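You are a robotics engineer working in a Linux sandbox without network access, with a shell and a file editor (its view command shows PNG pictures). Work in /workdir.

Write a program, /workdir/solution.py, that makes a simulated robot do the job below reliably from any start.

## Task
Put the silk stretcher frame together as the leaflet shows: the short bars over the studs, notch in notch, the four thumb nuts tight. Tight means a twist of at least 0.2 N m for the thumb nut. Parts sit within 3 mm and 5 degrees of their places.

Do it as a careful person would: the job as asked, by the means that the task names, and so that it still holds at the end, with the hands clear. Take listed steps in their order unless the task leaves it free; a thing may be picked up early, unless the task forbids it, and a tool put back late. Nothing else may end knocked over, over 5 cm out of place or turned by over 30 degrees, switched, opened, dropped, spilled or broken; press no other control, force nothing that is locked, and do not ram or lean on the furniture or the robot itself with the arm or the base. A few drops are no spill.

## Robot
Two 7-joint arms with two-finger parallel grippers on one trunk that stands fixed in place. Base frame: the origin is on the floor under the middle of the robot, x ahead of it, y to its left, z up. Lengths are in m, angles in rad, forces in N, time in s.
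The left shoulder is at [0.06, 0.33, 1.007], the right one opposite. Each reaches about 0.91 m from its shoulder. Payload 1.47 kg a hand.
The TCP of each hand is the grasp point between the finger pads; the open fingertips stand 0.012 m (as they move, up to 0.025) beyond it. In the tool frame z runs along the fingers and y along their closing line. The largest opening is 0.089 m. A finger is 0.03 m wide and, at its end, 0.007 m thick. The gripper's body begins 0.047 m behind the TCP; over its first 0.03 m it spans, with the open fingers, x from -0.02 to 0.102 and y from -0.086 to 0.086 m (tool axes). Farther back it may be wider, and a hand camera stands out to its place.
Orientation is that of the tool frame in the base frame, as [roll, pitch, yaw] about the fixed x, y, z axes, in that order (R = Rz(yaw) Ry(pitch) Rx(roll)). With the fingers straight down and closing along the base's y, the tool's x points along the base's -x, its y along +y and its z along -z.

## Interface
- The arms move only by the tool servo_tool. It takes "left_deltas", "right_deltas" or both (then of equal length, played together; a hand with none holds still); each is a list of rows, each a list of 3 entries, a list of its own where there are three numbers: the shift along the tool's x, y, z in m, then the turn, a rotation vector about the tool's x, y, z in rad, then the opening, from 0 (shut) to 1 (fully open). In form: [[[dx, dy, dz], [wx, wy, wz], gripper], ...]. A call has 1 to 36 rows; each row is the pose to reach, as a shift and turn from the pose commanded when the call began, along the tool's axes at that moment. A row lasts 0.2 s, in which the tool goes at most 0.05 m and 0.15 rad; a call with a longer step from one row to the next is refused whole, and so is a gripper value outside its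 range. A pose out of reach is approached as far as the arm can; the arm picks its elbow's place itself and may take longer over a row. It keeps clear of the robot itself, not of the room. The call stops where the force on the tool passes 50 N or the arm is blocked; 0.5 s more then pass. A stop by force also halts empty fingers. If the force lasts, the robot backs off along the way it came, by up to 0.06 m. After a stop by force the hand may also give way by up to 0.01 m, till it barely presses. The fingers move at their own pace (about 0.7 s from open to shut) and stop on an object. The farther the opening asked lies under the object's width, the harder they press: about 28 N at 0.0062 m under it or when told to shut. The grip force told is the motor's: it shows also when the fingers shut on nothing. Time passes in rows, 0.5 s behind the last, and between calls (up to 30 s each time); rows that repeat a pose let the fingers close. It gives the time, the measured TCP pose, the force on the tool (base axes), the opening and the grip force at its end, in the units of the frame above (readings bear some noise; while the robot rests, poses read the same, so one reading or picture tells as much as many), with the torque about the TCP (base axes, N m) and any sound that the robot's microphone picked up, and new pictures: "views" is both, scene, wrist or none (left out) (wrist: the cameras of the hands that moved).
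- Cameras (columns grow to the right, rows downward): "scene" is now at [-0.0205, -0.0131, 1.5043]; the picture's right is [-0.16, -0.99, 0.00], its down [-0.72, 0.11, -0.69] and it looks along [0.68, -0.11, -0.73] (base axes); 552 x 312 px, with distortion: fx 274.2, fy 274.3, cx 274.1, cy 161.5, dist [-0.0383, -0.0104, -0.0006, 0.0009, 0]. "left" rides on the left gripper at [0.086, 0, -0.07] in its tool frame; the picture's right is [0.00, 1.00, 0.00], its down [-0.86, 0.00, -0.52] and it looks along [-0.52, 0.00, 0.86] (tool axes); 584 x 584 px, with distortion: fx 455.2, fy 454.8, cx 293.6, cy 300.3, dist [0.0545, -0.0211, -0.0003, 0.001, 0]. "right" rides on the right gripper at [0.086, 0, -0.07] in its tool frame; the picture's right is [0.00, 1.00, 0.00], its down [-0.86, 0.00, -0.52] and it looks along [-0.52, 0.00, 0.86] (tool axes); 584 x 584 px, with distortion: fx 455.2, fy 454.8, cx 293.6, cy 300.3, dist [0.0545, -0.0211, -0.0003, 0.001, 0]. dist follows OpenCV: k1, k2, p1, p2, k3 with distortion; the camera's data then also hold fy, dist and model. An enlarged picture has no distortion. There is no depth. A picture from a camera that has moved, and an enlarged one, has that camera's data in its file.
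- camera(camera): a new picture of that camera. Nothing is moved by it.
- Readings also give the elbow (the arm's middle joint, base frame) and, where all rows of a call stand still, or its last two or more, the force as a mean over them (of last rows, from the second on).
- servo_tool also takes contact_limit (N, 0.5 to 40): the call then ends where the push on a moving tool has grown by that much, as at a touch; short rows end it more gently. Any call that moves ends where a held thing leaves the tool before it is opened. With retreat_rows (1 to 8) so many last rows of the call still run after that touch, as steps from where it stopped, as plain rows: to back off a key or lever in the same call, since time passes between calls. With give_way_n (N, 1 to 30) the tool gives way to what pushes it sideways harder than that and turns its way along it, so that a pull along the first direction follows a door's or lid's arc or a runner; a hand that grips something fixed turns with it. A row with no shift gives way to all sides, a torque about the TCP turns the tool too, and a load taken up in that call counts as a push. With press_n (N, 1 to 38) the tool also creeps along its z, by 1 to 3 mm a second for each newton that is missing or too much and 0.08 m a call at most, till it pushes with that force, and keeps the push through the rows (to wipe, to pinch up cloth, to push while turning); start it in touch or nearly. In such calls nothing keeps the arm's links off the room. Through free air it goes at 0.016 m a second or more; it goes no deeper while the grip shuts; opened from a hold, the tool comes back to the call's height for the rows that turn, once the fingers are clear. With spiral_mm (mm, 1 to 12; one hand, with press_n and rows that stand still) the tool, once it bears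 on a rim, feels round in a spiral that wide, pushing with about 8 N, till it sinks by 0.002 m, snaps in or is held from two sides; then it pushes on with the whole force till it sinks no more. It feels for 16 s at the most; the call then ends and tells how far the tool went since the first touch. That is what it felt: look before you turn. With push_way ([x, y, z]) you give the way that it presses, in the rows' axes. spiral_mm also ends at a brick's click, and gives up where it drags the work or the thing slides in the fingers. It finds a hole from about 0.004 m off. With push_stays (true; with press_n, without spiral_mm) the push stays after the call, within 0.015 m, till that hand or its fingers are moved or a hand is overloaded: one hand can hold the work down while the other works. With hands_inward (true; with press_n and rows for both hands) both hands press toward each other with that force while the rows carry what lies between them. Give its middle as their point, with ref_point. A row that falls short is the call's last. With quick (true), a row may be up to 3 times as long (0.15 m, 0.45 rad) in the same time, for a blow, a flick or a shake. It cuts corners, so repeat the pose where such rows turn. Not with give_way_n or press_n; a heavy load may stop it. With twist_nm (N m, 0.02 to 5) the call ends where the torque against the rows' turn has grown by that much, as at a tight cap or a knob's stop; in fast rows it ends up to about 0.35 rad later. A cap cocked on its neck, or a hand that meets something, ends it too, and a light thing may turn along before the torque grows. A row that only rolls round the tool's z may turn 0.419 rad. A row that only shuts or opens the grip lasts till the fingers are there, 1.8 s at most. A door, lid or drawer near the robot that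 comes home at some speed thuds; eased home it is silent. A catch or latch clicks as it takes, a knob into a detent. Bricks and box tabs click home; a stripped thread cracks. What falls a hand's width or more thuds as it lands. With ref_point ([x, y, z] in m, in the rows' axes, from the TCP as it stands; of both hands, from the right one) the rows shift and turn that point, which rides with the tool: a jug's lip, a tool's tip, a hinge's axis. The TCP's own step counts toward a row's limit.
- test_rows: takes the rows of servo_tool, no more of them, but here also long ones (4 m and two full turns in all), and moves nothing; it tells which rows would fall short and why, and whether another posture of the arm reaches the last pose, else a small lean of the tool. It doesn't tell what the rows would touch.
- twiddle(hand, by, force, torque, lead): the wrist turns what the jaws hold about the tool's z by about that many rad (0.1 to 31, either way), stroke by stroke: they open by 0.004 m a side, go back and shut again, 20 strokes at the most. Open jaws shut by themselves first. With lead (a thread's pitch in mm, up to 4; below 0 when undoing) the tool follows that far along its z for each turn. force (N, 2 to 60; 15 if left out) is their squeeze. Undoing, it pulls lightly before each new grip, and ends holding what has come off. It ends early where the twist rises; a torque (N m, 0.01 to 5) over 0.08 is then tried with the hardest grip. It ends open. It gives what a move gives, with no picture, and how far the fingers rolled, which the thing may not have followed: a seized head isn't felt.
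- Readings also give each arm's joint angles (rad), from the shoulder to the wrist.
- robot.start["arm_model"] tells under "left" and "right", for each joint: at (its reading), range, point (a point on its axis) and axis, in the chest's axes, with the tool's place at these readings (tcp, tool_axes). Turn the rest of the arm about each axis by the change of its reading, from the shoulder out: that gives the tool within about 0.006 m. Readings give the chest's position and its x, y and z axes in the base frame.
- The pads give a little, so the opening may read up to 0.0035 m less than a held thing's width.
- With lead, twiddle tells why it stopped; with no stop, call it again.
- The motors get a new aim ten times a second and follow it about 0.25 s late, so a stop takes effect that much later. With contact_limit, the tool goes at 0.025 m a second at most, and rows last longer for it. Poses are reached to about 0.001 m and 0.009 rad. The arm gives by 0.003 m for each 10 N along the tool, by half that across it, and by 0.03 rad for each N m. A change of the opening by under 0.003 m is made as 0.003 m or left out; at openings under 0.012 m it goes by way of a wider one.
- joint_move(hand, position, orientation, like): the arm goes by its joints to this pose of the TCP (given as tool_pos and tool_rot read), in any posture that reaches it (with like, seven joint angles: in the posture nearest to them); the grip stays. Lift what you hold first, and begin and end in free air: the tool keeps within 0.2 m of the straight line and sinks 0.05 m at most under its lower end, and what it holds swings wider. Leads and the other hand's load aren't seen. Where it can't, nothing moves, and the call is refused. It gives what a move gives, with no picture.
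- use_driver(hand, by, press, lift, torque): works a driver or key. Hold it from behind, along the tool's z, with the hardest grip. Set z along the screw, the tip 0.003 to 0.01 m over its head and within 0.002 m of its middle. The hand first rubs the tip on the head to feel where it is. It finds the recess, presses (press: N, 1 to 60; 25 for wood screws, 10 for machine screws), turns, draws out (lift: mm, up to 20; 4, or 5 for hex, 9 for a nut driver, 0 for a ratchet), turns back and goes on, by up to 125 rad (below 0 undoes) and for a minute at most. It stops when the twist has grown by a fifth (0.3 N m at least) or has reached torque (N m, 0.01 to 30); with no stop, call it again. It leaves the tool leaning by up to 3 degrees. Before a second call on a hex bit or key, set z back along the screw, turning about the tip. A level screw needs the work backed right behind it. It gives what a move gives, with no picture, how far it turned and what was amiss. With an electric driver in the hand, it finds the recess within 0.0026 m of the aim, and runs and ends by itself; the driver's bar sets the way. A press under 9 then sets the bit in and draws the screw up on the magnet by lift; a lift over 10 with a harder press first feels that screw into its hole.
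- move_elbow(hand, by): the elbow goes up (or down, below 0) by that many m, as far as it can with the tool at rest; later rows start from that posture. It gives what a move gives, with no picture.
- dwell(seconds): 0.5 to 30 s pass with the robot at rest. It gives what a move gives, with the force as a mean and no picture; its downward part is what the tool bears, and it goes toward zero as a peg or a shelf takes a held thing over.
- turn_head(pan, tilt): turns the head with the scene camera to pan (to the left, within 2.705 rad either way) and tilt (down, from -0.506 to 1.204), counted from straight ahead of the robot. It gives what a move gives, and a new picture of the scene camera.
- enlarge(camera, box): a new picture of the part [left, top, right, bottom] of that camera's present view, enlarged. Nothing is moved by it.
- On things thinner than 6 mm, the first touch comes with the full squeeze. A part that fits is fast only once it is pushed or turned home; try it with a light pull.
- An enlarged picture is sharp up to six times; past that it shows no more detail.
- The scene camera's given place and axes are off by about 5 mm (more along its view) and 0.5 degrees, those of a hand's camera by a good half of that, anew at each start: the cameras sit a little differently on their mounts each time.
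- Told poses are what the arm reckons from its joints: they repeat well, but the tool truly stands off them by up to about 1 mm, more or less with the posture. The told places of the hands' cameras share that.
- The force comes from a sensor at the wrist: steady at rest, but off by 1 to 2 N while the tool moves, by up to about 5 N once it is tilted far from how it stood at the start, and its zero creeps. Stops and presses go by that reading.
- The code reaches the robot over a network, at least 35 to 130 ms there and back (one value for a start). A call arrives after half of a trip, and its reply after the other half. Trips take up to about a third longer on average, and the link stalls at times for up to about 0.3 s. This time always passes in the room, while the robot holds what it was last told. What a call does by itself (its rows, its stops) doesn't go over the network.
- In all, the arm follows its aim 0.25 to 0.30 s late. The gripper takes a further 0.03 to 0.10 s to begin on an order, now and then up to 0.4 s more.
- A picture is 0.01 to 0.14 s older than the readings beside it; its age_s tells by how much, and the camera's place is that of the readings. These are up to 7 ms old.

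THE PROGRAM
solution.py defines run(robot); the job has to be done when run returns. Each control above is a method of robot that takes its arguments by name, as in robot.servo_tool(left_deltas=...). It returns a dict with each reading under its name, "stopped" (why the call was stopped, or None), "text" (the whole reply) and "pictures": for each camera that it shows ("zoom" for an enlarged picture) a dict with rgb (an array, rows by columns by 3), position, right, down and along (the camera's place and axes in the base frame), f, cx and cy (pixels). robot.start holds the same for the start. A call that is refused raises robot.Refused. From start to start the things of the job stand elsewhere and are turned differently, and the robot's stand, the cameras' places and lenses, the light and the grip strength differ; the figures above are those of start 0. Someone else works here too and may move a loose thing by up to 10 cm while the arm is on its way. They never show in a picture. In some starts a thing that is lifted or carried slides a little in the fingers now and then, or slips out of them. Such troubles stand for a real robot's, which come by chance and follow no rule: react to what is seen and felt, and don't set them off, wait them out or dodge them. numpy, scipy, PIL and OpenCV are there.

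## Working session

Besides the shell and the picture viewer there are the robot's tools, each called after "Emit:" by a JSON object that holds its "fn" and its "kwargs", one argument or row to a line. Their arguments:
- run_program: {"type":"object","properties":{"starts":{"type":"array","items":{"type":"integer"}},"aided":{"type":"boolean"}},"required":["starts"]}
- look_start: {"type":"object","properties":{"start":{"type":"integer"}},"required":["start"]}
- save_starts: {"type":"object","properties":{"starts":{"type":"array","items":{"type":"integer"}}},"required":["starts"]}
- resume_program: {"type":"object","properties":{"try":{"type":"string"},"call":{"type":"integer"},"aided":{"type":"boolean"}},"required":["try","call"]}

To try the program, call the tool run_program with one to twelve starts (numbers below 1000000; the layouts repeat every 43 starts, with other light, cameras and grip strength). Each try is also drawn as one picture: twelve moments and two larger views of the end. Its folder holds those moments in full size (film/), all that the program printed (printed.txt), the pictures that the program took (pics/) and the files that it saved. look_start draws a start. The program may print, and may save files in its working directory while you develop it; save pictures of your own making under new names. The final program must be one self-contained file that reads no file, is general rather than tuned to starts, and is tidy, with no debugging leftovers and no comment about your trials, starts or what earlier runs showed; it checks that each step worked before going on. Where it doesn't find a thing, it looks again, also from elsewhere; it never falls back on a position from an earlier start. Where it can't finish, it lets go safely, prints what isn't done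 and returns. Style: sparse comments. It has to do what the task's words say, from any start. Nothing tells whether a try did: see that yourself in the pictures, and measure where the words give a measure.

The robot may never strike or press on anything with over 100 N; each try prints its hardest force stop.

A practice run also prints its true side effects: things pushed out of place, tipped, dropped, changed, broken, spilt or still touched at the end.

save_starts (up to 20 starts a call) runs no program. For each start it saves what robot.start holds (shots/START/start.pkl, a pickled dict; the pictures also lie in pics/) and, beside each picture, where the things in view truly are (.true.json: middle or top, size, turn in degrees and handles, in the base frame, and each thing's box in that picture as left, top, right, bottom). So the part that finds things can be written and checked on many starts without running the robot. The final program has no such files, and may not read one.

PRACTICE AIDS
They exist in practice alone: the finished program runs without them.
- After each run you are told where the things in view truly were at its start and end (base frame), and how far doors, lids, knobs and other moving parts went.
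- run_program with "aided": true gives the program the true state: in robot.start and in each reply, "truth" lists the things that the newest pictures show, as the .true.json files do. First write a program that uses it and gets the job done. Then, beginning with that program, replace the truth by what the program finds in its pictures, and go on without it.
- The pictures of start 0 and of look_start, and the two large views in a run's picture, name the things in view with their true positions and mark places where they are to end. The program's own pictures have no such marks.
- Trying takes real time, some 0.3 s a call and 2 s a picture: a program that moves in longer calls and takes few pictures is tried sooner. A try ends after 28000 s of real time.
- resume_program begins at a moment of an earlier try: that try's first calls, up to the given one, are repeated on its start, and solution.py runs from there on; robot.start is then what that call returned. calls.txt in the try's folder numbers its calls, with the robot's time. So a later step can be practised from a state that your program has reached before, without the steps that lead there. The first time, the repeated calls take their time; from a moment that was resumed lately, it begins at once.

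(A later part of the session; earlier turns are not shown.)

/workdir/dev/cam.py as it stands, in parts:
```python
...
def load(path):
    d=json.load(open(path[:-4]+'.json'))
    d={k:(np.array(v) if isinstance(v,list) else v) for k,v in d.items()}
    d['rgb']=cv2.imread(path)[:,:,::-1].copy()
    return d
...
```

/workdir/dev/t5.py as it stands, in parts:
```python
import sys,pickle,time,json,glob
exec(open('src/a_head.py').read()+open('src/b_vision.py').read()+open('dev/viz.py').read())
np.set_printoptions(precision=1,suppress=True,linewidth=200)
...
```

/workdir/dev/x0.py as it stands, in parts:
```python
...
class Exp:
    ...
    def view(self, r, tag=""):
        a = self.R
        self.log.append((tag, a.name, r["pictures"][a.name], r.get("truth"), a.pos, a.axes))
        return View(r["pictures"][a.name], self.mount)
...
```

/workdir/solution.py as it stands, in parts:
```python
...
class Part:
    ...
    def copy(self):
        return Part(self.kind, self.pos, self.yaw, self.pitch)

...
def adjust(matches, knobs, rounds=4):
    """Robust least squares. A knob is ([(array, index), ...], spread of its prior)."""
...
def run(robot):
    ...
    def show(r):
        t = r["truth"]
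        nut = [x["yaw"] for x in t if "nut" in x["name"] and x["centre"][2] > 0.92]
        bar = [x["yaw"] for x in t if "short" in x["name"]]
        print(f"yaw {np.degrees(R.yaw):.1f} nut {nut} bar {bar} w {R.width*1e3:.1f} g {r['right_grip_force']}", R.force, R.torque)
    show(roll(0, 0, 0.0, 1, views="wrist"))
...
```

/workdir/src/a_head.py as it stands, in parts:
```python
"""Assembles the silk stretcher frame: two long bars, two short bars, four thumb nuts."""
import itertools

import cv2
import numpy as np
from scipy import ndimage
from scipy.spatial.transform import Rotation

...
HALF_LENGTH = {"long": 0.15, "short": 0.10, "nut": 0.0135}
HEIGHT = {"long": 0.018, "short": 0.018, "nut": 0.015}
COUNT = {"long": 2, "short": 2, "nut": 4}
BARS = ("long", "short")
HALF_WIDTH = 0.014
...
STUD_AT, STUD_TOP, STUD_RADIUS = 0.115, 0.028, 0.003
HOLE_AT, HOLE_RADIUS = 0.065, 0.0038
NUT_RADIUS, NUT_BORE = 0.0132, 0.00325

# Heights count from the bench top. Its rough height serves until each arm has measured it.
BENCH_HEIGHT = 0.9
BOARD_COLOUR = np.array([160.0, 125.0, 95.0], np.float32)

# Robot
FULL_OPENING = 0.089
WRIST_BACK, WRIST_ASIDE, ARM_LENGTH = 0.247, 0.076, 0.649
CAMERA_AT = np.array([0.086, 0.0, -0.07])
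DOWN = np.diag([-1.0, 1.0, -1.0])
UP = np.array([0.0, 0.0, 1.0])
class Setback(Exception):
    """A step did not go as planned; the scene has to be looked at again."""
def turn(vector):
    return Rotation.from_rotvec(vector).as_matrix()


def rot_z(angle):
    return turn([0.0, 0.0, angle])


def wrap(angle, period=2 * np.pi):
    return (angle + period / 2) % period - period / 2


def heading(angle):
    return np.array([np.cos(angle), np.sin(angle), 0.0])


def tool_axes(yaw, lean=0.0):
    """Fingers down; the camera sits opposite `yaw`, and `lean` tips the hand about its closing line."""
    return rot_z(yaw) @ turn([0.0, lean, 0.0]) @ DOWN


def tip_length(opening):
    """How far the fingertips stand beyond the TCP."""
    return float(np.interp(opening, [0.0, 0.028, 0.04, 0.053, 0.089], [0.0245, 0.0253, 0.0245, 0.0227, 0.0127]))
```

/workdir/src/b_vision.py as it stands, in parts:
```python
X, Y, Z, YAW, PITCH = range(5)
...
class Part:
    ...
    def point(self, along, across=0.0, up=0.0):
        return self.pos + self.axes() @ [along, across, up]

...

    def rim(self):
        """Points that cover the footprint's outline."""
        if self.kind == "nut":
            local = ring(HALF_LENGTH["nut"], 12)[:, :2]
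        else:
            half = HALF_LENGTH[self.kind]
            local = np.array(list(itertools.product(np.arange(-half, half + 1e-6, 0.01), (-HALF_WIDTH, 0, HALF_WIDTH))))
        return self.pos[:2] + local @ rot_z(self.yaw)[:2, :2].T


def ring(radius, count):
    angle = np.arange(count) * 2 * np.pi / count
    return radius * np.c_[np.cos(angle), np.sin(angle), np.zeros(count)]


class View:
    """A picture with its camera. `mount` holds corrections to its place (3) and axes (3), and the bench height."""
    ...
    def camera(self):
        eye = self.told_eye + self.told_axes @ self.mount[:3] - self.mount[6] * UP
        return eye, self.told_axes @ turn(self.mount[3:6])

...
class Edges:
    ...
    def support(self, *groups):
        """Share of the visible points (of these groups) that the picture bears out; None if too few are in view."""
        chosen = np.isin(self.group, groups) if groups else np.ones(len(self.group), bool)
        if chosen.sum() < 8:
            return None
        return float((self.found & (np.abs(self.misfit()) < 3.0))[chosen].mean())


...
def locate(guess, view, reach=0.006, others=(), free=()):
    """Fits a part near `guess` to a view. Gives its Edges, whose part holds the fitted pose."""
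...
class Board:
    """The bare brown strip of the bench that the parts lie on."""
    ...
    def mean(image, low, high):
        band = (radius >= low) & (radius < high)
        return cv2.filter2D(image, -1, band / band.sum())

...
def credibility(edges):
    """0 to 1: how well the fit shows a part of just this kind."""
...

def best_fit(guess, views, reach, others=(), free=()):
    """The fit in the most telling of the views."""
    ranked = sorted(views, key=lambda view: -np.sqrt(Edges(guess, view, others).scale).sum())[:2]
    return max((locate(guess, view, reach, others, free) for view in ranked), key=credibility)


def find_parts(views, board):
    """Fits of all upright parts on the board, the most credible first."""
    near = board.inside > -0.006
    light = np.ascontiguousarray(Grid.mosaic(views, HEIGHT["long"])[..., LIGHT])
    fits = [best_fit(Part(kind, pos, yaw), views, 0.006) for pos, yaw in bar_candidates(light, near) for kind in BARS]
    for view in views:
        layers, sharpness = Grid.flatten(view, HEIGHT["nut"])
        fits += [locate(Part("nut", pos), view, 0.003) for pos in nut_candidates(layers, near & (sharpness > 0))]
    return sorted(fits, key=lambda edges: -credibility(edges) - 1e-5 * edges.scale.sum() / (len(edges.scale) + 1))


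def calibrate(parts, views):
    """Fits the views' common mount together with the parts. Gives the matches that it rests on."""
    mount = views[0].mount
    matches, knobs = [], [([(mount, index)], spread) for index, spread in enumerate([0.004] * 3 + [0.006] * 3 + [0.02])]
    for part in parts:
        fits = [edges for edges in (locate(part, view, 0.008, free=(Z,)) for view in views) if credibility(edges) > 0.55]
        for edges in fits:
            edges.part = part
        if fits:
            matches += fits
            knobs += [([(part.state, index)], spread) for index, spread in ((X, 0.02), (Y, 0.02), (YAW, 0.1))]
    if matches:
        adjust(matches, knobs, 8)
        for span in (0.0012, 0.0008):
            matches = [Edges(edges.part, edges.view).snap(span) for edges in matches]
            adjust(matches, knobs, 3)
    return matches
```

```bash
cd /workdir && python - <<'EOF'
b=open('src/b_vision.py').read()
def rep(old,new):
    global b
    assert b.count(old)==1,(old,b.count(old))
    b=b.replace(old,new)
rep('''def best_fit(guess, views, reach, others=(), free=()):''','''def borne_out(edges):
    """Whether an expected part is there, judged by what is in view of it."""
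    groups = ((0,), (1,)) if edges.part.kind == "nut" else ((0, 1), (2, 3, 4, 5))
    seen = [share for share in (edges.support(*group) for group in groups) if share is not None]
    return bool(seen) and min(seen) > 0.55


def best_fit(guess, views, reach, others=(), free=()):''')
rep('''    fits = [best_fit(Part(kind, pos, yaw), views, 0.006) for pos, yaw in bar_candidates(light, near) for kind in BARS]
''','''    fits = [best_fit(Part(kind, pos, yaw), views, 0.006, free=(Z, PITCH))
            for pos, yaw in bar_candidates(light, near) for kind in BARS]
''')
rep('''def calibrate(parts, views):''','''def coincide(one, other):
    if "nut" in (one.kind, other.kind):
        return one.kind == other.kind and other.distance(one.pos) < 0.006
    return other.distance(one.pos) < 0.004 and abs(wrap(one.yaw - other.yaw, np.pi)) < 0.3


def identify(views, board, known):
    """The parts in view. Those that still lie where they were known keep their identity."""
    parts = []
    for part in known:
        edges = best_fit(part, views, 0.008, without(known, part))
        if borne_out(edges) and credibility(edges) > 0.6:
            part.state[:] = edges.part.state
            parts.append(part)
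    if len(parts) < sum(COUNT.values()):
        for edges in find_parts(views, board):
            part = Part(edges.part.kind, edges.part.pos * [1, 1, 0], edges.part.yaw)
            wanted = sum(other.kind == part.kind for other in parts) < COUNT[part.kind]
            if wanted and credibility(edges) > 0.72 and not any(coincide(part, other) for other in parts):
                parts.append(locate(part, edges.view, 0.004).part)
    return parts


def calibrate(parts, views):''')
rep('''        fits = [edges for edges in (locate(part, view, 0.008, free=(Z,)) for view in views) if credibility(edges) > 0.55]
        for edges in fits:
            edges.part = part
        if fits:
            matches += fits
''','''        fits = [locate(part, view, 0.012, without(parts, part), (Z, PITCH)) for view in views]
        fits = [edges for edges in fits if credibility(edges) > 0.55]
        if fits:
            part.state[[X, Y]] = np.mean([edges.part.pos[:2] for edges in fits], axis=0)
            for edges in fits:
                edges.part = part
            matches += fits
''')
rep('''[0.004] * 3 + [0.006] * 3 + [0.02]''','''[0.004] * 3 + [0.01] * 3 + [0.02]''')
rep('''    return max((locate(guess, view, reach, others, free) for view in ranked), key=credibility)''','''    return max((locate(guess, view, reach, others, free) for view in ranked), key=credibility)''')
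rep('''    def rim(self):''','''    def joints(self):
        """Where a bar's two studs or holes are, at its foot."""
        along = STUD_AT if self.kind == "long" else HOLE_AT
        return np.array([self.point(along), self.point(-along)])

    def rim(self):''')
open('src/b_vision.py','w').write(b)
a=open('src/a_head.py').read()
a=a.replace('''def tip_length(opening):
    """How far the fingertips stand beyond the TCP."""
    return float(np.interp(opening, [0.0, 0.028, 0.04, 0.053, 0.089], [0.0245, 0.0253, 0.0245, 0.0227, 0.0127]))
''','''def apart(one, other):
    """Distance seen from above."""
    return np.linalg.norm(np.asarray(one)[..., :2] - np.asarray(other)[..., :2], axis=-1)


def without(things, *unwanted):
    return [thing for thing in things if all(thing is not other for other in unwanted)]
''')
a=a.replace('''FULL_OPENING = 0.089
''','''FULL_OPENING, LOOK_OPENING = 0.089, 0.055
TIP_LENGTH = 0.0253
''')
a=a.replace('''import itertools
''','''import itertools
from collections import namedtuple
''')
open('src/a_head.py','w').write(a)
EOF
cat > src/c_arm.py <<'EOF'


class Arm:
    """One arm, with the part that it holds. A pose is (position, yaw, lean)."""

    def __init__(self, robot, name):
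        self.robot, self.name = robot, name
        self.side = 1.0 if name == "left" else -1.0
        self.mount = np.r_[np.zeros(6), BENCH_HEIGHT]
        self.calibrated = False
        first_joint = robot.start["arm_model"][name]["point"][0]
        self.shoulder = np.array(robot.start["chest position"]) + first_joint - BENCH_HEIGHT * UP
        self.opening = FULL_OPENING
        self.load = self.load_offset = self.load_turn = None
        self.read(robot.start)
        self.aim = self.told, self.axes

    pos = property(lambda self: self.told - self.mount[6] * UP)

    def read(self, reply):
        def get(key):
            return np.array(reply[f"{self.name}_{key}"], float)

        self.told, self.torque, self.width = get("tool_pos"), get("torque"), float(get("width"))
        self.axes = Rotation.from_euler("xyz", get("tool_rot")).as_matrix()
        self.lean = np.arctan2(self.axes[2, 0], -self.axes[2, 2])
        yaw = np.arctan2(-self.axes[0, 1], self.axes[1, 1])
        self.yaw = self.unwound(self.pos, yaw, self.side * get("joint angles")[6])
        self.reply = reply  # DEV

    def bearing(self, pos):
        return np.arctan2(pos[1] - self.shoulder[1], pos[0] - self.shoulder[0])

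    def yaw_for(self, pos, wrist):
        return self.bearing(pos) + np.pi + wrist

    def wrist_angle(self, pos, yaw):
        return wrap(yaw - self.yaw_for(pos, 0.0))

    def unwound(self, pos, yaw, wrist=0.0):
        """The same yaw, counted so that going straight to it never crosses the last joint's stop."""
        return self.yaw_for(pos, wrist + wrap(self.wrist_angle(pos, yaw) - wrist))

    def spare_reach(self, pos, yaw=0.0, lean=0.0):
        along = tool_axes(yaw, lean)[:, 2] if lean else -UP
        span = pos - WRIST_BACK * along - self.shoulder
        axial = span @ along
        stretch = np.hypot(np.sqrt(span @ span - axial ** 2) - WRIST_ASIDE, axial)
        return min(ARM_LENGTH - stretch, self.side * pos[1] + 0.26)

    def reaches(self, point):
        return self.spare_reach(np.array([*point[:2], 0.085])) > 0.012

    def look(self):
        return View(self.robot.camera(camera=self.name)["pictures"][self.name], self.mount)

    def row(self, shift=(0.0, 0.0, 0.0), spin=(0.0, 0.0, 0.0)):
        return [np.asarray(shift).tolist(), np.asarray(spin).tolist(), min(self.opening / FULL_OPENING, 1.0)]

    def servo(self, rows, trust=0.0, **options):
        """Plays rows; gives whether they were stopped. Rows count from the commanded pose, so that is tracked."""
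        reply = self.robot.servo_tool(**{f"{self.name}_deltas": rows}, views="none", **options)
        self.read(reply)
        pos, axes = self.aim[0] + self.aim[1] @ rows[-1][0], self.aim[1] @ turn(rows[-1][1])
        lag, twist = self.told - pos, Rotation.from_matrix(axes.T @ self.axes).as_rotvec()
        if reply["stopped"] or np.linalg.norm(lag) > 0.005:
            trust = 1.0
        self.aim = pos + trust * lag, axes @ turn(trust * twist)
        if self.load and self.width < 0.012:
            kind, self.load = self.load.kind, None
            raise Setback(f"the {NAME[kind]} slipped out of the fingers")
        return bool(reply["stopped"])

    def follow(self, poses, step, **options):
        """Goes through the poses along straight lines; gives whether it was stopped."""
        last = np.r_[self.aim[0] - self.mount[6] * UP, self.yaw, self.lean]
        path = []
        for pose in poses:
            gap = np.r_[tuple(pose)] - last
            count = int(np.ceil(max(np.linalg.norm(gap[:3]) / step, np.linalg.norm(gap[3:]) / 0.125, 1e-6)))
            path += [last + gap * k / count for k in range(1, count + 1)]
            last = path[-1]
        path.append(last)
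        while path:
            count = 1
            while count < min(len(path), 36) and abs(path[count][3] - self.yaw) < 2.8:
                count += 1
            pos, axes = self.aim
            rows = [self.row((q[:3] + self.mount[6] * UP - pos) @ axes, Rotation.from_matrix(axes.T @ tool_axes(*q[3:])).as_rotvec())
                    for q in path[:count]]
            path = path[count:]
            if self.servo(rows, 0.0 if options or path else 0.3, **options):
                return True
        return False

    def go(self, *poses, step=0.04):
        if self.follow(poses, step) or np.linalg.norm(self.pos - poses[-1][0]) > 0.008:
            note("stop", self.reply["stopped"], self.pos, poses[-1])  # DEV
            raise Setback(f"the {self.name} arm was held up on its way")

    def rise_to(self, height):
        if self.pos[2] < height:
            self.go((np.array([*self.pos[:2], height]), self.yaw, self.lean), step=0.015)

    def lower(self, pose, beyond=0.0, force=4.0, step=0.002):
        """Feels its way down to the pose, or a little beyond; gives how far above the pose it ended."""
        pos, yaw, lean = pose
        self.follow([(pos - beyond * UP, yaw, lean)], step, contact_limit=force)
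        return self.pos[2] - pos[2]

    def set_opening(self, opening):
        self.opening = opening
        self.servo([self.row()])

    def hold(self, part):
        """Notes where the part lies in the hand."""
        part.state[YAW] = self.yaw + (0.0 if part.kind == "nut" else wrap(part.yaw - self.yaw, np.pi))
        self.load = part
        self.load_offset = (part.pos - self.pos) @ self.axes
        self.load_turn = part.state[YAW:] - [self.yaw, self.lean]

    def held(self):
        """The held part where it is now."""
        return Part(self.load.kind, self.pos + self.axes @ self.load_offset, *(self.load_turn + [self.yaw, self.lean]))

    def pose_for(self, target, yaw, height=0.0):
        """The pose near `yaw` that brings the held part to the target, or so much higher."""
        if target.kind != "nut":
            yaw += wrap(target.yaw - self.load_turn[0] - yaw, np.pi)
        lean = -self.load_turn[1]
        pos = target.pos + height * UP - tool_axes(yaw, lean) @ self.load_offset
        return pos, self.unwound(pos, yaw), lean

    def release(self):
        if self.load:
            self.load.state[:] = self.held().state
        self.load = None
        self.set_opening(min(self.width + 0.011, FULL_OPENING))
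EOF
cat > src/d_plan.py <<'EOF'


Stance = namedtuple("Stance", "cost yaw space")
Plan = namedtuple("Plan", "cost part target arm shift lean pick place")
NO_WAY = 50.0


def shortfall(value, wanted):
    return max(0.0, 1.0 - value / wanted) ** 2


def grip_point(part, yaw, shift=0.0, lean=0.0):
    """Where the TCP is when the fingertips hold the part's sides just above its foot."""
    tips = (0.005 if part.kind == "nut" else 0.003) + 0.014 * np.sin(lean)
    middle = part.pos + shift * heading(yaw) + 0.009 * UP
    return middle - tool_axes(yaw, lean)[:, 2] * (TIP_LENGTH - (0.009 - tips) / np.cos(lean))


def clearance(points, parts):
    return min((part.distance(points).min() for part in parts), default=1.0)


class Site:
    """Where the frame is built, with its long bars across the robot's front."""

    def __init__(self, x, y):
        self.centre = np.array([x, y, 0.0])
        self.lanes = [Part("long", [x + way * HOLE_AT, y, 0.0], np.pi / 2) for way in (1, -1)]
        self.ends = [Part("short", [x, y + way * STUD_AT, 0.0]) for way in (1, -1)]
        self.studs = np.vstack([lane.joints() for lane in self.lanes])

    def distance(self, points):
        over = np.abs(np.asarray(points)[..., :2] - self.centre[:2]) - [HALF_LENGTH["short"], HALF_LENGTH["long"]]
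        return np.linalg.norm(np.maximum(over, 0), axis=-1)

    def blocked_by(self, part):
        return part.kind != "long" and self.distance(part.rim()).min() < 0.02

    def targets(self, kind):
        return {"long": [lane.pos for lane in self.lanes], "short": [end.pos for end in self.ends], "nut": self.studs}[kind]


class Planner:
    """Chooses where to build, and how to take and put each part."""

    def __init__(self, arms, board):
        self.arms, self.board = arms, board

    def choose_site(self, parts):
        xs = self.board.front + np.arange(0.11, 0.161, 0.01)
        sites = [Site(x, y) for x in xs for y in np.arange(-0.3, 0.301, 0.01)]
        site = min(sites, key=lambda site: self.site_cost(site, parts))
        if self.site_cost(site, parts) >= NO_WAY:
            raise Setback("there is no place on the bench that both arms reach")
        return site

    def site_cost(self, site, parts):
        reach = min(arm.spare_reach(stud + 0.1 * UP) for arm in self.arms for stud in site.studs
                    if arm.side * (stud[1] - site.centre[1]) > 0)
        if reach < 0.01:
            return NO_WAY
        margin = self.board.margin(np.vstack([bar.rim() for bar in site.lanes + site.ends]))
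        swing = self.board.room(np.vstack([stud + ring(0.112, 16) + 0.1 * UP for stud in site.studs]))
        if margin < 0.004 or swing < 0.0:
            return NO_WAY
        cost = 3 * shortfall(reach, 0.05) + 2 * shortfall(margin, 0.03) + 3 * shortfall(swing, 0.02)
        cost += sum(site.blocked_by(part) for part in parts)
        for kind in COUNT:
            relays = [[not any(arm.reaches(part.pos) and arm.reaches(target) for arm in self.arms) for target in site.targets(kind)]
                      for part in parts if part.kind == kind]
            cost += (1.0 if kind == "nut" else 3.0) * np.array(relays)[linear_sum_assignment(relays)].sum()
        return cost + abs(site.centre[1])

    def stance(self, arm, part, shift, lean, others):
        """The best way to have the fingers round a part that lies so."""
        best = Stance(np.inf, 0.0, 0.0)
        in_the_way = [other for other in others if other.pos[2] + HEIGHT[other.kind] > part.pos[2] + 0.004]
        for yaw in np.arange(24) * np.pi / 12 if part.kind == "nut" else (part.yaw, part.yaw + np.pi):
            pos = grip_point(part, yaw, shift, lean)
            reach = arm.spare_reach(np.array([*pos[:2], 0.085]), yaw, lean)
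            wrist = WRIST_RANGE - abs(arm.wrist_angle(pos, yaw))
            if reach < 0.002 or wrist < 0:
                continue
            room = self.board.room(pos + HAND @ tool_axes(yaw, lean).T)
            space = clearance(part.pos + (FINGERS + [shift, 0, 0]) @ rot_z(yaw).T, in_the_way)
            cost = (2 * shortfall(reach, 0.04) + shortfall(wrist, 0.9) + 3 * shortfall(room, 0.02) + 4 * shortfall(space, 0.014)
                    + 0.05 * abs(arm.wrist_angle(pos, yaw)) + NO_WAY * (space < 0.001))
            best = min(best, Stance(cost, yaw, space))
        return best

    def picks(self, part, parts, leans=(0.0,)):
        """Plans, still without a target, for all ways to take the part; the best first."""
        shifts = {"long": (0, 0.02, -0.02, 0.04, -0.04), "short": (0, 0.025, -0.025), "nut": (0,)}[part.kind]
        plans = []
        for arm, shift, lean in itertools.product(self.arms, shifts, leans):
            pick = self.stance(arm, part, shift, lean, without(parts, part))
            cost = pick.cost + 25 * abs(shift) + 5 * lean + 0.3 * (not arm.reaches(part.pos) or arm.side * part.pos[1] < 0)
            plans.append(Plan(cost, part, None, arm, shift, lean, pick, None))
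        return sorted((plan for plan in plans if np.isfinite(plan.cost)), key=lambda plan: plan.cost)

    def complete(self, picks, target, parts):
        """The best of the picks for bringing the part to this target."""
        best = Plan(np.inf, *[None] * 7)
        for plan in picks:
            if plan.cost < best.cost:
                place = self.stance(plan.arm, target, plan.shift, plan.lean, without(parts, plan.part))
                if plan.cost + place.cost < best.cost:
                    best = plan._replace(cost=plan.cost + place.cost, target=target, place=place)
        return best

    def delivery(self, movers, targets, parts):
        """The best direct move of one of the movers to one of the targets, if there is a fair one."""
        plans = []
        for part in movers:
            picks = self.picks(part, parts)
            rivals = [other for other in without(parts, part) if other.kind == part.kind]
            plans += [self.complete(picks, target, parts) for target in targets if clearance(target.rim(), rivals) > 0.008]
        return min((plan for plan in plans if plan.cost < 16), key=lambda plan: plan.cost + self.flexibility(plan), default=None)

    def flexibility(self, plan):
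        """What both arms reach is left for later."""
        return sum(all(arm.reaches(thing.pos) for arm in self.arms) for thing in (plan.part, plan.target))

    def spots(self, part, parts, site):
        """Free places for the part, the nearest first."""
        others = without(parts, part)
        xs, ys = self.board.front + np.arange(0.035, 0.25, 0.015), np.arange(-0.54, 0.5, 0.015)
        for x, y in sorted(itertools.product(xs, ys), key=lambda point: apart(point, part.pos)):
            for yaw in (0.0,) if part.kind == "nut" else (np.pi / 2, 0.0):
                spot = Part(part.kind, [x, y, 0.0], yaw)
                rim = spot.rim()
                if clearance(rim, others + [site] * bool(site)) > 0.028 and self.board.margin(rim) > 0.02:
                    yield spot

    def detour(self, part, goals, parts, site):
        """The best move of the part to a free spot from which some arm can bring it to one of the goals."""
        picks = self.picks(part, parts, (0.0, 0.25, 0.45))
        carriers = [arm for arm in self.arms if any(arm.reaches(goal) for goal in goals)]
        plans, fallback = [], []
        for spot in self.spots(part, parts, site):
            if not any(plan.arm.reaches(spot.pos) for plan in picks):
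                continue
            found = plans if any(arm.reaches(spot.pos) for arm in carriers) and apart(spot.pos, part.pos) > 0.01 else fallback
            if len(found) < 25:
                plan = self.complete(picks, spot, parts)
                onward = 0.5 * (not all(arm.reaches(spot.pos) for arm in carriers)) + 6 * (found is fallback)
                found.append(plan._replace(cost=plan.cost + onward + 2 * apart(spot.pos, part.pos)))
            if len(plans) >= 25 and min(plan.cost for plan in plans) < picks[0].cost + 6:
                break
        return min(plans + fallback, key=lambda plan: plan.cost, default=Plan(np.inf, *[None] * 7))
EOF
python - <<'EOF'
a=open('/workdir/src/a_head.py').read()
a=a.replace('''from scipy.spatial''','''from scipy.optimize import linear_sum_assignment
from scipy.spatial''')
a=a.replace('''BARS = (''','''NAME = {"long": "long bar", "short": "short bar", "nut": "thumb nut"}
BARS = (''')
a=a.replace('''CAMERA_AT = np.array([0.086, 0.0, -0.07])
''','''WRIST_RANGE = 2.7
CAMERA_AT = np.array([0.086, 0.0, -0.07])
# Corners of the hand in its own axes, and the ground that the closed fingers need beside a part.
HAND = np.array([(x, way * y, z) for way in (1, -1) for x, y, z in (
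    (0.015, 0.03, 0.02), (-0.015, 0.03, 0.02), (0.02, 0.068, -0.04), (-0.02, 0.068, -0.04), (0.035, 0.051, -0.08),
    (-0.035, 0.051, -0.08), (-0.06, 0.025, -0.1), (0.108, 0.022, -0.055), (0.06, 0.022, -0.06), (0.0, 0.05, -0.16))])
FINGERS = np.array(list(itertools.product(np.linspace(-0.015, 0.015, 7), (-0.024, -0.019, -0.014, 0.014, 0.019, 0.024), [0.0])))
''')
open('/workdir/src/a_head.py','w').write(a)
EOF
```

```text
(no output)
```

```bash
cd /workdir && python - <<'EOF'
c=open('src/c_arm.py').read()
def rep(old,new):
    global c
    assert c.count(old)==1,(old,c.count(old))
    c=c.replace(old,new)
rep('''        self.reply = reply  # DEV
''','''        if self.load:
            self.load.state[:] = np.r_[self.pos + self.axes @ self.load_offset, self.load_turn + [self.yaw, self.lean]]
        self.reply = reply  # DEV
''')
rep('''    def held(self):
        """The held part where it is now."""
        return Part(self.load.kind, self.pos + self.axes @ self.load_offset, *(self.load_turn + [self.yaw, self.lean]))

''','')
rep('''        if self.load:
            self.load.state[:] = self.held().state
        self.load = None
        self.set_opening(min(self.width + 0.011, FULL_OPENING))
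''','''        self.load = None
        self.set_opening(min(self.width + 2 * gap, FULL_OPENING))
''')
rep("def release(self):","def release(self, gap=0.005):")
rep('''"""Notes where the part lies in the hand."""''','''"""Notes where the part lies in the hand; from now on it rides along."""''')
rep("np.array([*point[:2], 0.085])","np.array([*point[:2], TRAVEL])")
rep('''        return View(self.robot.camera(camera=self.name)["pictures"][self.name], self.mount)
''','''        picture = self.robot.camera(camera=self.name)["pictures"][self.name]
        note("pic", keep(picture, self))  # DEV
        return View(picture, self.mount)
''')
open('src/c_arm.py','w').write(c)
d=open('src/d_plan.py').read()
d=d.replace("np.array([*pos[:2], 0.085])","np.array([*pos[:2], TRAVEL])")
d=d.replace('''        self.studs = np.vstack([lane.joints() for lane in self.lanes])
''','''        self.studs = np.vstack([lane.joints() for lane in self.lanes])
        self.viewpoint = np.array([x - 0.05, y, 0.2]), np.pi, 0.25
''')
d=d.replace('''        if reach < 0.01:
''','''        if reach < 0.01 or min(arm.spare_reach(*site.viewpoint) for arm in self.arms) < 0.005:
''')
open('src/d_plan.py','w').write(d)
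a=open('src/a_head.py').read()
a=a.replace('''NUT_RADIUS, NUT_BORE = 0.0132, 0.00325
''','''NUT_RADIUS, NUT_BORE = 0.0132, 0.00325
THREAD_START, THREAD_LEAD = 0.0235, 0.001 / (2 * np.pi)
TWIST_NEEDED, TWIST_WANTED = 0.24, 0.3
''')
a=a.replace('''BENCH_HEIGHT = 0.9
''','''BENCH_HEIGHT = 0.9
TRAVEL = 0.078
''')
a=a.replace('''def without(''','''def nearest(points, point):
    return points[np.argmin(apart(points, point))]


def without(''')
open('src/a_head.py','w').write(a)
EOF
cat > src/e_job.py <<'EOF'


def rolls(start, end, opening):
    """Rows that set the grip and then roll the hand about its own axis, following the thread."""
    angles = np.linspace(start, end, int(np.ceil(abs(end - start) / 0.4)) + 1)
    return [[[0.0, 0.0, angle * THREAD_LEAD], [0.0, 0.0, angle], opening / FULL_OPENING] for angle in angles.tolist()]


class Job:
    def __init__(self, robot):
        self.arms = [Arm(robot, "left"), Arm(robot, "right")]
        self.board = Board([View(picture, self.arms[0].mount) for picture in robot.start["pictures"].values()])
        self.planner = self.site = None
        self.parts, self.tight = [], []

    # What is known

    def of(self, kind):
        return [part for part in self.parts if part.kind == kind]

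    def studs(self):
        return np.array([stud for bar in self.of("long") for stud in bar.joints()]).reshape(-1, 3)

    def is_mounted(self, part):
        """Whether a short bar or a nut sits on the studs."""
        holes = part.joints() if part.kind == "short" else [part.pos]
        return part.kind != "long" and all((apart(self.studs(), hole) < 0.005).any() for hole in holes)

    def mounted(self, kind):
        return [part for part in self.of(kind) if self.is_mounted(part)]

    def loose(self, kind):
        return without(self.of(kind), *self.mounted(kind))

    def frame(self):
        return self.of("long") + self.mounted("short") + self.mounted("nut")

    def seat_near(self, point):
        """The place of the short bar at this end of the long bars."""
        one, other = (nearest(bar.joints(), point) for bar in self.of("long"))
        return Part("short", (one + other) / 2, np.arctan2(*(one - other)[1::-1]))

    def partner_of(self, bar):
        """The place of the other long bar."""
        places = np.array([bar.point(0.0, way * 2 * HOLE_AT) for way in (1, -1)])
        return Part("long", nearest(places, self.site.centre), bar.yaw)

    def pair_error(self):
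        """How far the long bars are from the spacing of the holes; a shift along them counts less."""
        one, other = self.of("long")
        gaps = [(nearest(other.joints(), stud) - stud) @ one.axes() for stud in self.partner_of(one).joints()]
        return np.abs(np.array(gaps) * [0.35, 1.0, 0.0]).max()

    def report(self):
        shorts, nuts = len(self.mounted("short")), sum(nut in self.tight for nut in self.mounted("nut"))
        return f"{2 - shorts} short bars are not seated and {4 - nuts} thumb nuts are not tight"

    # Moving about

    def route(self, arm, pos, yaw, lean=0.0):
        """Moves the hand over the parts, drawn back from the leaflet while it turns or goes far."""
        def drawn_back(point):
            return np.minimum(point, [self.board.front + 0.15, np.inf, np.inf])

        pos = np.asarray(pos, float)
        yaw = arm.unwound(pos, yaw)
        arm.rise_to(TRAVEL)
        poses = [(pos, yaw, lean)]
        if abs(yaw - arm.yaw) > 0.3 or apart(pos, arm.pos) > 0.06:
            poses = [(drawn_back(arm.pos), arm.yaw, arm.lean), (drawn_back(pos), yaw, lean)] + poses
        arm.go(*poses, step=0.03 if arm.load else 0.045)

    def park(self, arm):
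        pos = np.array([0.3, arm.side * 0.52, 0.2])
        if apart(arm.pos, pos) > 0.02:
            self.route(arm, pos, arm.yaw_for(pos, np.clip(arm.wrist_angle(arm.pos, arm.yaw), -1.5, 1.5)))

    def travel(self, arm, pos, yaw, lean=0.0):
        """Like route, with the other hand out of the way unless it holds the frame."""
        for other in without(self.arms, arm):
            if other.opening:
                self.park(other)
        self.route(arm, pos, yaw, lean)

    # Looking

    def tour(self, stations):
        """Pictures of the bench from (ahead of its edge, outward, height, wrist) stations of both hands."""
        views = []
        for arm in sorted(self.arms, key=lambda arm: arm.side * arm.pos[1]):
            arm.opening = FULL_OPENING
            for ahead, outward, height, wrist in stations:
                pos = np.array([self.board.front + ahead, arm.side * outward, height])
                if arm.spare_reach(pos) > 0.005:
                    self.travel(arm, pos, arm.yaw_for(pos, arm.side * wrist))
                    views.append(arm.look())
        return views

    def survey(self):
        """Finds all parts, from more places if need be, and calibrates the cameras on them."""
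        views = self.tour([(0.07, 0.3, 0.25, -2.6), (0.07, 0.11, 0.25, -2.6)])
        if not self.planner:
            self.board = Board(views)
        found = identify(views, self.board, self.parts)
        if len(found) < sum(COUNT.values()):
            views += self.tour([(0.13, 0.02, 0.2, -2.3), (0.15, 0.22, 0.2, -2.6), (0.12, 0.44, 0.22, 2.6)])
            found = identify(views, self.board, self.parts)
        note("survey", len(views), *[f"{part.kind[0]}{np.round(part.state[:4] * 1e3).astype(int)}" for part in found])  # DEV
        self.parts = found
        if len(found) < sum(COUNT.values()):
            raise Setback("not all parts are to be seen")
        if not self.planner:
            for arm in sorted(self.arms, key=lambda arm: arm.side * arm.pos[1]):
                self.calibrate(arm)
            self.board = Board(views)
            self.planner = Planner(self.arms, self.board)
            self.parts = identify(views, self.board, []) if False else self.parts

    def calibrate(self, arm):
        """Finds how the camera sits on the hand by turning it over the parts."""
        marks = np.vstack([part.pos if part.kind == "nut" else part.joints() for part in self.parts])
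        spots = [np.array([self.board.front + 0.13, y, 0.12]) for y in np.arange(-0.4, 0.41, 0.02)]
        spot = max((spot for spot in spots if arm.spare_reach(spot) > 0.03 and arm.side * spot[1] > -0.15),
                   key=lambda spot: np.exp(-(apart(marks, spot) / 0.14) ** 2).sum())
        way = np.copysign(1.0, arm.wrist_angle(arm.pos, arm.yaw))
        views = []
        for wrist, lean in ((2.2, 0.0), (0.8, 0.0), (0.0, 0.5), (-0.8, 0.0), (-2.2, 0.0)):
            self.travel(arm, spot, arm.yaw_for(spot, way * wrist), lean)
            views.append(arm.look())
        before = arm.mount.copy()
        matches = [edges for edges in calibrate(self.parts, views) if (edges.support() or 0) > 0.75]
        note("calibrated", arm.name, arm.mount * 1e3, len(matches))  # DEV
        if sum(any(edges.view is view for edges in matches) for view in views) < 4:
            arm.mount[:] = before
            raise Setback(f"the {arm.name} camera could not be calibrated")

    def expect(self, part, view, reach=0.007, free=()):
        """The part as the view shows it, where it should be."""
        edges = locate(part, view, reach, without(self.parts, part), free)
        note("expect", part.kind, (edges.part.state - part.state) * 1e3, shares(edges))  # DEV
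        if not borne_out(edges):
            raise Setback(f"a {NAME[part.kind]} is not where it should be")
        return edges.part

    def measure_joint(self, bar, point, view):
        """Measures a bar of the frame at its joint near `point`, and takes the rest of the frame along."""
        joint = nearest(self.expect(bar, view).joints(), point)
        shift = joint - nearest(bar.joints(), point)
        for part in self.frame():
            part.state[:3] += shift
        return joint

    def measure_load(self, arm, view):
        part = arm.load
        edges = locate(part, view, 0.004, (), (Z, PITCH))  # DEV
        note("load free", (edges.part.state - part.state) * 1e3, shares(edges), f"w {arm.width * 1e3:.1f}")  # DEV
        part.state[:] = self.expect(part, view, 0.004).state
        arm.hold(part)

    def inspect(self, arm, bars):
        """Measures these bars from above the site."""
        arm.opening = FULL_OPENING
        self.travel(arm, *self.site.viewpoint)
        view = arm.look()
        for bar in bars:
            bar.state[:] = self.expect(bar, view).state
        return view

    # Taking and putting

    def close_on(self, arm, part, stance, shift=0.0, lean=0.0):
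        yaw = stance.yaw
        arm.opening = LOOK_OPENING
        self.travel(arm, [*grip_point(part, yaw, shift, lean)[:2], TRAVEL], yaw, lean)
        part.state[:] = self.expect(part, arm.look()).state
        if part.kind != "nut":
            yaw += wrap(part.yaw - yaw, np.pi)
        pos = grip_point(part, yaw, shift, lean)
        yaw = arm.unwound(pos, yaw)
        arm.opening = 2 * (HALF_WIDTH + np.clip(stance.space - 0.003, 0.0025, 0.007))
        arm.go((pos + 0.03 * UP, yaw, lean), step=0.012)
        if arm.lower((pos, yaw, lean), step=0.004) > 0.003:
            raise Setback(f"the fingers met something beside a {NAME[part.kind]}")
        arm.set_opening(0.0)
        note("closed", arm.name, part.kind, f"w {arm.width * 1e3:.1f}", arm.reply[arm.name + "_grip_force"], (arm.pos - pos) * 1e3, arm.reply[arm.name + "_elbow"])  # DEV
        if not 0.022 < arm.width < 0.031:
            raise Setback(f"the fingers did not close on the {NAME[part.kind]}")

    def take(self, plan):
        note("take", plan.arm.name, plan.part.kind, plan.part.pos * 1e3, "->", plan.target.pos * 1e3, f"cost {plan.cost:.1f} shift {plan.shift} lean {plan.lean} space {plan.pick.space:.3f}")  # DEV
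        self.close_on(plan.arm, plan.part, plan.pick, plan.shift, plan.lean)
        plan.arm.hold(plan.part)
        self.measure_load(plan.arm, plan.arm.look())

    def carry(self, arm, target, yaw, aside=0.0):
        """Brings the held part over the target, or so far aside, and gives the picture from there."""
        pos, yaw, lean = arm.pose_for(target, yaw)
        self.travel(arm, [*(pos + aside * heading(yaw))[:2], TRAVEL], yaw, lean)
        view = arm.look()
        self.measure_load(arm, view)
        return view

    def put_down(self, arm, target):
        arm.go(arm.pose_for(target, arm.yaw, 0.032), step=0.012)
        gap = arm.lower(arm.pose_for(target, arm.yaw), 0.002, step=0.003)
        note("put", f"{gap * 1e3:.1f}")  # DEV
        if gap > 0.005:
            raise Setback(f"something is in the way of the {NAME[target.kind]}")

    def let_go(self, arm, gap=0.005):
        part = arm.load
        arm.release(gap)
        if part:
            part.state[[Z, PITCH]] = 0.0
        arm.rise_to(TRAVEL)

    def set_aside(self, part, goals, depth=0):
        """Moves a part to a free spot; a neighbour that leaves no room for the fingers goes first."""
        site = self.site if self.loose("short") else None
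        plan = self.planner.detour(part, goals, self.parts, site)
        if not np.isfinite(plan.cost):
            raise Setback(f"a {NAME[part.kind]} is out of reach")
        if plan.cost >= NO_WAY:
            movable = without(self.parts, part, *(self.frame() if self.mounted("short") else ()))
            neighbour = min(movable, key=lambda other: other.distance(part.rim()).min(), default=None)
            if depth > 1 or not neighbour:
                raise Setback(f"a {NAME[part.kind]} is hemmed in")
            return self.set_aside(neighbour, self.site.targets(neighbour.kind), depth + 1)
        self.take(plan)
        self.carry(plan.arm, plan.target, plan.place.yaw)
        self.put_down(plan.arm, plan.target)
        self.let_go(plan.arm)

    def plan_delivery(self, movers, targets):
        """A direct move of one of the parts to one of the targets, after detours if there is none."""
        for _ in range(4):
            plan = self.planner.delivery(movers, targets, self.parts)
            if plan:
                return plan
            self.set_aside(min(movers, key=lambda part: self.planner.ease(part, self.parts)), [target.pos for target in targets])
        raise Setback(f"a {NAME[movers[0].kind]} cannot be brought to its place")

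    def feel_onto_studs(self, arm, target, above, force):
        """Lowers the held part, trying places round the aim till it sinks over the studs."""
        for offset in (np.zeros(3), *ring(0.0013, 6), *ring(0.0026, 7)):
            pos, yaw, lean = arm.pose_for(target, arm.yaw)
            arm.rise_to(pos[2] + above)
            arm.go((pos + offset + above * UP, yaw, lean), step=0.01)
            gap = arm.lower((pos + offset, yaw, lean), 0.004, force)
            note("feel", target.kind, offset[:2] * 1e3, (arm.load.pos - target.pos) * 1e3, arm.reply[arm.name + "_force"])  # DEV
            if gap < 0.002:
                return gap
        raise Setback(f"the {NAME[target.kind]} does not go over its stud")

    # The leaflet's steps

    def clear_site(self):
        for _ in range(10):
            blockers = [part for part in self.loose("short") + self.loose("nut") if self.site.blocked_by(part)]
            if not blockers:
                return
            part = min(blockers, key=lambda part: self.planner.ease(part, self.parts))
            self.set_aside(part, self.site.targets(part.kind))
        raise Setback("the place for the frame does not get clear")

    def lay_long_bars(self):
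        """Lays the long bars side by side, as far apart as the holes of the short bars."""
        for attempt in range(9):
            bars = self.of("long")
            laid = [bar for bar in bars if any(lane.distance(bar.joints()).max() < -0.004 and apart(lane.pos, bar.pos) < 0.012
                                               for lane in self.site.lanes)]
            if laid:
                options = [self.planner.delivery(without(bars, bar), [self.partner_of(bar)], self.parts) for bar in laid]
                plan = min(filter(None, options), key=lambda plan: plan.cost, default=None)
                plan = plan or self.plan_delivery(without(bars, laid[0]), [self.partner_of(laid[0])])
                self.inspect(plan.arm, laid)
                note("pair", f"{self.pair_error() * 1e3:.2f}")  # DEV
                if len(laid) == 2 and self.pair_error() < 0.0006 + 0.00015 * attempt:
                    return
                plan = plan._replace(target=self.partner_of(without(bars, plan.part)[0]))
            else:
                plan = self.plan_delivery(bars, self.site.lanes)
            arm = plan.arm
            self.take(plan)
            if plan.part not in laid:
                self.carry(arm, plan.target, plan.place.yaw)
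                self.put_down(arm, plan.target)
            self.slide_to(arm, plan.target)
            self.let_go(arm)
        raise Setback("the long bars do not come to lie parallel")

    def slide_to(self, arm, target):
        """Slides the held bar on the bench till the arm's readings put its studs at the target's."""
        for _ in range(5):
            pos, yaw, _ = arm.pose_for(target, arm.yaw)
            arm.go((np.array([*pos[:2], arm.pos[2]]), yaw, arm.lean), step=0.004)
            error = max(apart(arm.load.joints(), stud).min() for stud in target.joints())
            note("slide", f"{error * 1e3:.2f}")  # DEV
            if error < 0.0006:
                return

    def seat_short_bar(self):
        seats = [self.seat_near(end.pos) for end in self.site.ends]
        seats = [seat for seat in seats if all(apart(seat.pos, bar.pos) > 0.05 for bar in self.mounted("short"))]
        plan = self.plan_delivery(self.loose("short"), seats)
        arm, bar = plan.arm, plan.part
        self.take(plan)
        view = self.carry(arm, plan.target, plan.place.yaw)
        near, far = sorted(self.of("long"), key=lambda long: long.distance(view.camera()[0]))
        self.measure_joint(near, plan.target.pos, view)
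        self.feel_onto_studs(arm, self.seat_near(plan.target.pos), 0.024, 8.0)
        self.let_go(arm)
        seen = self.expect(bar, arm.look(), 0.003, (Z, PITCH))
        if seen.joints()[:, 2].max() > 0.005 or not self.is_mounted(seen):
            raise Setback("a short bar does not sit in its notches")

    def start_nut(self):
        free = [stud for stud in self.studs() if all(apart(stud, nut.pos) > 0.01 for nut in self.mounted("nut"))]
        plan = self.plan_delivery(self.loose("nut"), [Part("nut", stud + THREAD_START * UP) for stud in free])
        arm, nut, stud = plan.arm, plan.part, plan.target.pos
        self.take(plan)
        view = self.carry(arm, plan.target, arm.yaw_for(stud, 1.5), 0.04)
        stud = self.measure_joint(min(self.of("long"), key=lambda bar: bar.distance(stud)), stud, view)
        target = Part("nut", stud + THREAD_START * UP)
        arm.go(arm.pose_for(target, arm.yaw, 0.02), step=0.02)
        if self.feel_onto_studs(arm, target, 0.009, 3.0) < -0.003:
            raise Setback("a thumb nut missed its stud")
        arm.load = None
        arm.servo(rolls(0.0, 3.0, 0.0))
        arm.release()
        arm.rise_to(TRAVEL + 0.01)
        nut.state[:] = self.expect(Part("nut", target.pos) if False else nut, arm.look(), 0.004).state
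        nut.state[PITCH] = 0.0

    def hold_frame(self, arm):
        bar = max(self.mounted("short"), key=lambda bar: arm.side * bar.pos[1])
        self.close_on(arm, bar, self.planner.stance(arm, bar, 0.0, 0.0, without(self.parts, bar)))

    def tighten(self, arm, nut):
        """Screws a nut down stroke by stroke, and pulls it tight."""
        arm.opening = LOOK_OPENING
        above = np.array([*nut.pos[:2], TRAVEL + 0.01])
        self.travel(arm, above, arm.yaw_for(above, -1.5))
        views = [arm.look()]
        arm.go((above, arm.yaw_for(above, 1.5), 0.0))
        views.append(arm.look())
        fits = [locate(nut, view, 0.007) for view in views]
        if not all(map(borne_out, fits)):
            raise Setback("a thumb nut is not on its stud")
        for edges in fits:
            edges.part = nut
        adjust(fits, [([(nut.state, index)], 0.01) for index in (X, Y, Z)], 8)
        note("nut at", nut.pos * 1e3, [shares(edges) for edges in fits])  # DEV
        pos = np.array([*nut.pos[:2], HEIGHT["short"] + 0.005 + TIP_LENGTH])
        start = pos, arm.yaw_for(pos, 1.5), 0.0
        arm.opening = STROKE_OPENING
        if arm.lower(start, step=0.004) > 0.003:
            raise Setback("the fingers met something beside a thumb nut")
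        for _ in range(12):
            resisted = arm.servo(2 * (rolls(0.0, 3.0, 0.0) + rolls(3.0, 0.0, STROKE_OPENING)), twist_nm=0.1)
            note("strokes", (arm.pos - pos) * 1e3, f"wrist {arm.wrist_angle(arm.pos, arm.yaw):.2f}", arm.torque, arm.reply[arm.name + "_force"], arm.reply["stopped"])  # DEV
            if resisted and self.pull_tight(arm, start):
                break
        else:
            raise Setback("a thumb nut does not get tight")
        arm.rise_to(TRAVEL + 0.01)
        nut.state[Z] = HEIGHT["short"]
        seen = self.expect(nut, arm.look(), 0.005)
        if apart(seen.pos, nut.pos) > 0.0018:
            raise Setback("a thumb nut has stuck above the bar")
        self.tight.append(nut)

    def pull_tight(self, arm, start):
        """Turns on in small steps, reading the twist at rest; ends open at `start`. Gives whether it is tight."""
        arm.set_opening(STROKE_OPENING)
        arm.go(start)
        slack = arm.torque[2]
        arm.set_opening(0.0)
        twists = []
        while len(twists) < 36 and not (twists and max(twists) > TWIST_WANTED):
            arm.servo([arm.row(spin=[0.0, 0.0, 0.03])])
            twists.append(arm.torque[2] - slack)
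        note("twists", np.array(twists), f"w {arm.width * 1e3:.1f}")  # DEV
        arm.set_opening(STROKE_OPENING)
        arm.go(start)
        return max(twists) > TWIST_NEEDED

    def tighten_nuts(self):
        """Each hand tightens the nuts on its side while the other keeps the frame from turning."""
        for arm, helper in itertools.permutations(self.arms):
            nuts = sorted(self.of("nut"), key=lambda nut: -arm.side * nut.pos[1])[:2]
            nuts = without(nuts, *self.tight)
            if nuts:
                self.hold_frame(helper)
                for nut in nuts:
                    self.tighten(arm, nut)
                self.let_go(helper)

    def assemble(self):
        self.survey()
        if not self.site:
            self.site = self.planner.choose_site(self.parts)
            note("site", self.site.centre * 1e3, f"front {self.board.front:.3f} cost {self.planner.site_cost(self.site, self.parts):.1f}")  # DEV
        while self.loose("short"):
            self.clear_site()
            self.lay_long_bars()
            self.seat_short_bar()
        while self.loose("nut"):
            self.start_nut()
        self.tighten_nuts()

    def free_hands(self):
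        """Sets down whatever is held and lifts the hands clear of the parts."""
        for arm in self.arms:
            if arm.load and arm.load.pos[2] > 0.005:
                for spot in itertools.islice(self.planner.spots(arm.load, self.parts, self.site), 0, 600, 20):
                    stance = self.planner.stance(arm, spot, 0.0, 0.0, without(self.parts, arm.load))
                    if arm.load and stance.cost < 5:
                        try:
                            self.travel(arm, *arm.pose_for(spot, stance.yaw, 0.05))
                            self.put_down(arm, spot)
                            break
                        except Setback as setback:
                            print(f"Setback: {setback}.")
            self.let_go(arm)


def run(robot):
    job = Job(robot)
    dev_start(job, robot)  # DEV
    for _ in range(12):
        try:
            job.assemble()
            print("The frame is together and its four thumb nuts are tight.")
            break
        except (Setback, robot.Refused) as setback:
            print(f"Setback: {setback}.")
            dev_setback(job, setback)  # DEV
            job.free_hands()
    else:
        print(f"Not done: {job.report()}.")
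    for arm in sorted(job.arms, key=lambda arm: -arm.side * arm.pos[1]):
        job.park(arm)
EOF
python - <<'EOF'
import re
e=open('/workdir/src/e_job.py').read()
e=e.replace('''            self.parts = identify(views, self.board, []) if False else self.parts
''','')
e=e.replace('Part("nut", target.pos) if False else nut','nut')
open('/workdir/src/e_job.py','w').write(e)
d=open('/workdir/src/d_plan.py').read()
d=d.replace('''    def complete(self, picks''','''    def ease(self, part, parts):
        return min((plan.cost for plan in self.picks(part, parts)), default=NO_WAY / 2)

    def complete(self, picks''')
open('/workdir/src/d_plan.py','w').write(d)
a=open('/workdir/src/a_head.py').read()
a=a.replace("FULL_OPENING, LOOK_OPENING = 0.089, 0.055","FULL_OPENING, LOOK_OPENING, STROKE_OPENING = 0.089, 0.055, 0.038")
open('/workdir/src/a_head.py','w').write(a)
EOF
cat > src/z_dev.py <<'EOF'


import pickle, time as _time
np.set_printoptions(precision=2, suppress=True, linewidth=250)
_DEV = {"job": None, "n": 0, "setbacks": 0, "t0": _time.time()}
MAX_SETBACKS = 4


def note(*words):
    job = _DEV["job"]
    t = max(arm.reply["time_s"] for arm in job.arms) if job else 0
    with open("notes.txt", "a") as f:
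        print(f"{t:6.1f} c{_DEV.get('calls', 0)}", *words, file=f)


def shares(edges):
    return "/".join("-" if s is None else f"{s:.2f}" for s in map(edges.support, range(2 if edges.part.kind == "nut" else 6)))


def keep(picture, arm):
    _DEV["n"] += 1
    name = f"v{_DEV['n']:03d}"
    job = _DEV["job"]
    cv2.imwrite(name + ".png", np.asarray(picture["rgb"])[..., ::-1])
    pickle.dump(dict({k: v for k, v in picture.items() if k != "rgb"}, mount=arm.mount.copy(), arm=arm.name, pos=arm.pos, yaw=arm.yaw,
                     parts=[(p.kind, p.state.copy()) for p in job.parts]), open(name + ".pkl", "wb"))
    return name


class _Counting:
    def __init__(self, robot):
        self._robot = robot

    def __getattr__(self, name):
        thing = getattr(self._robot, name)
        if name in ("start", "Refused"):
            return thing

        def call(**kw):
            _DEV["calls"] = _DEV.get("calls", 0) + 1
            reply = thing(**kw)
            for line in reply.get("text", "").splitlines():
                if "sound" in line or "heard" in line or "thud" in line or "crack" in line:
                    note("SOUND", line)
            if reply.get("stopped") and "by as much as was asked" not in reply["stopped"] and "torque grew" not in reply["stopped"]:
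                note("STOPPED", reply["stopped"])
            return reply
        return call


def dev_start(job, robot):
    _DEV["job"] = job
    for arm in job.arms:
        arm.robot = _Counting(robot)


def dev_setback(job, setback):
    note("SETBACK", setback)
    _DEV["setbacks"] += 1
    if _DEV["setbacks"] > MAX_SETBACKS:
        raise SystemExit("too many setbacks")
EOF
cat > build.sh <<'EOF'
#!/bin/bash
cd /workdir
if [ "$1" = final ]; then cat src/[a-e]_*.py | grep -v '# DEV$' > solution.py; else cat src/[a-e]_*.py src/z_dev.py > solution.py; fi
python -m py_compile solution.py && wc -l solution.py
EOF
chmod +x build.sh; ./build.sh
```

```text
1322 solution.py
```

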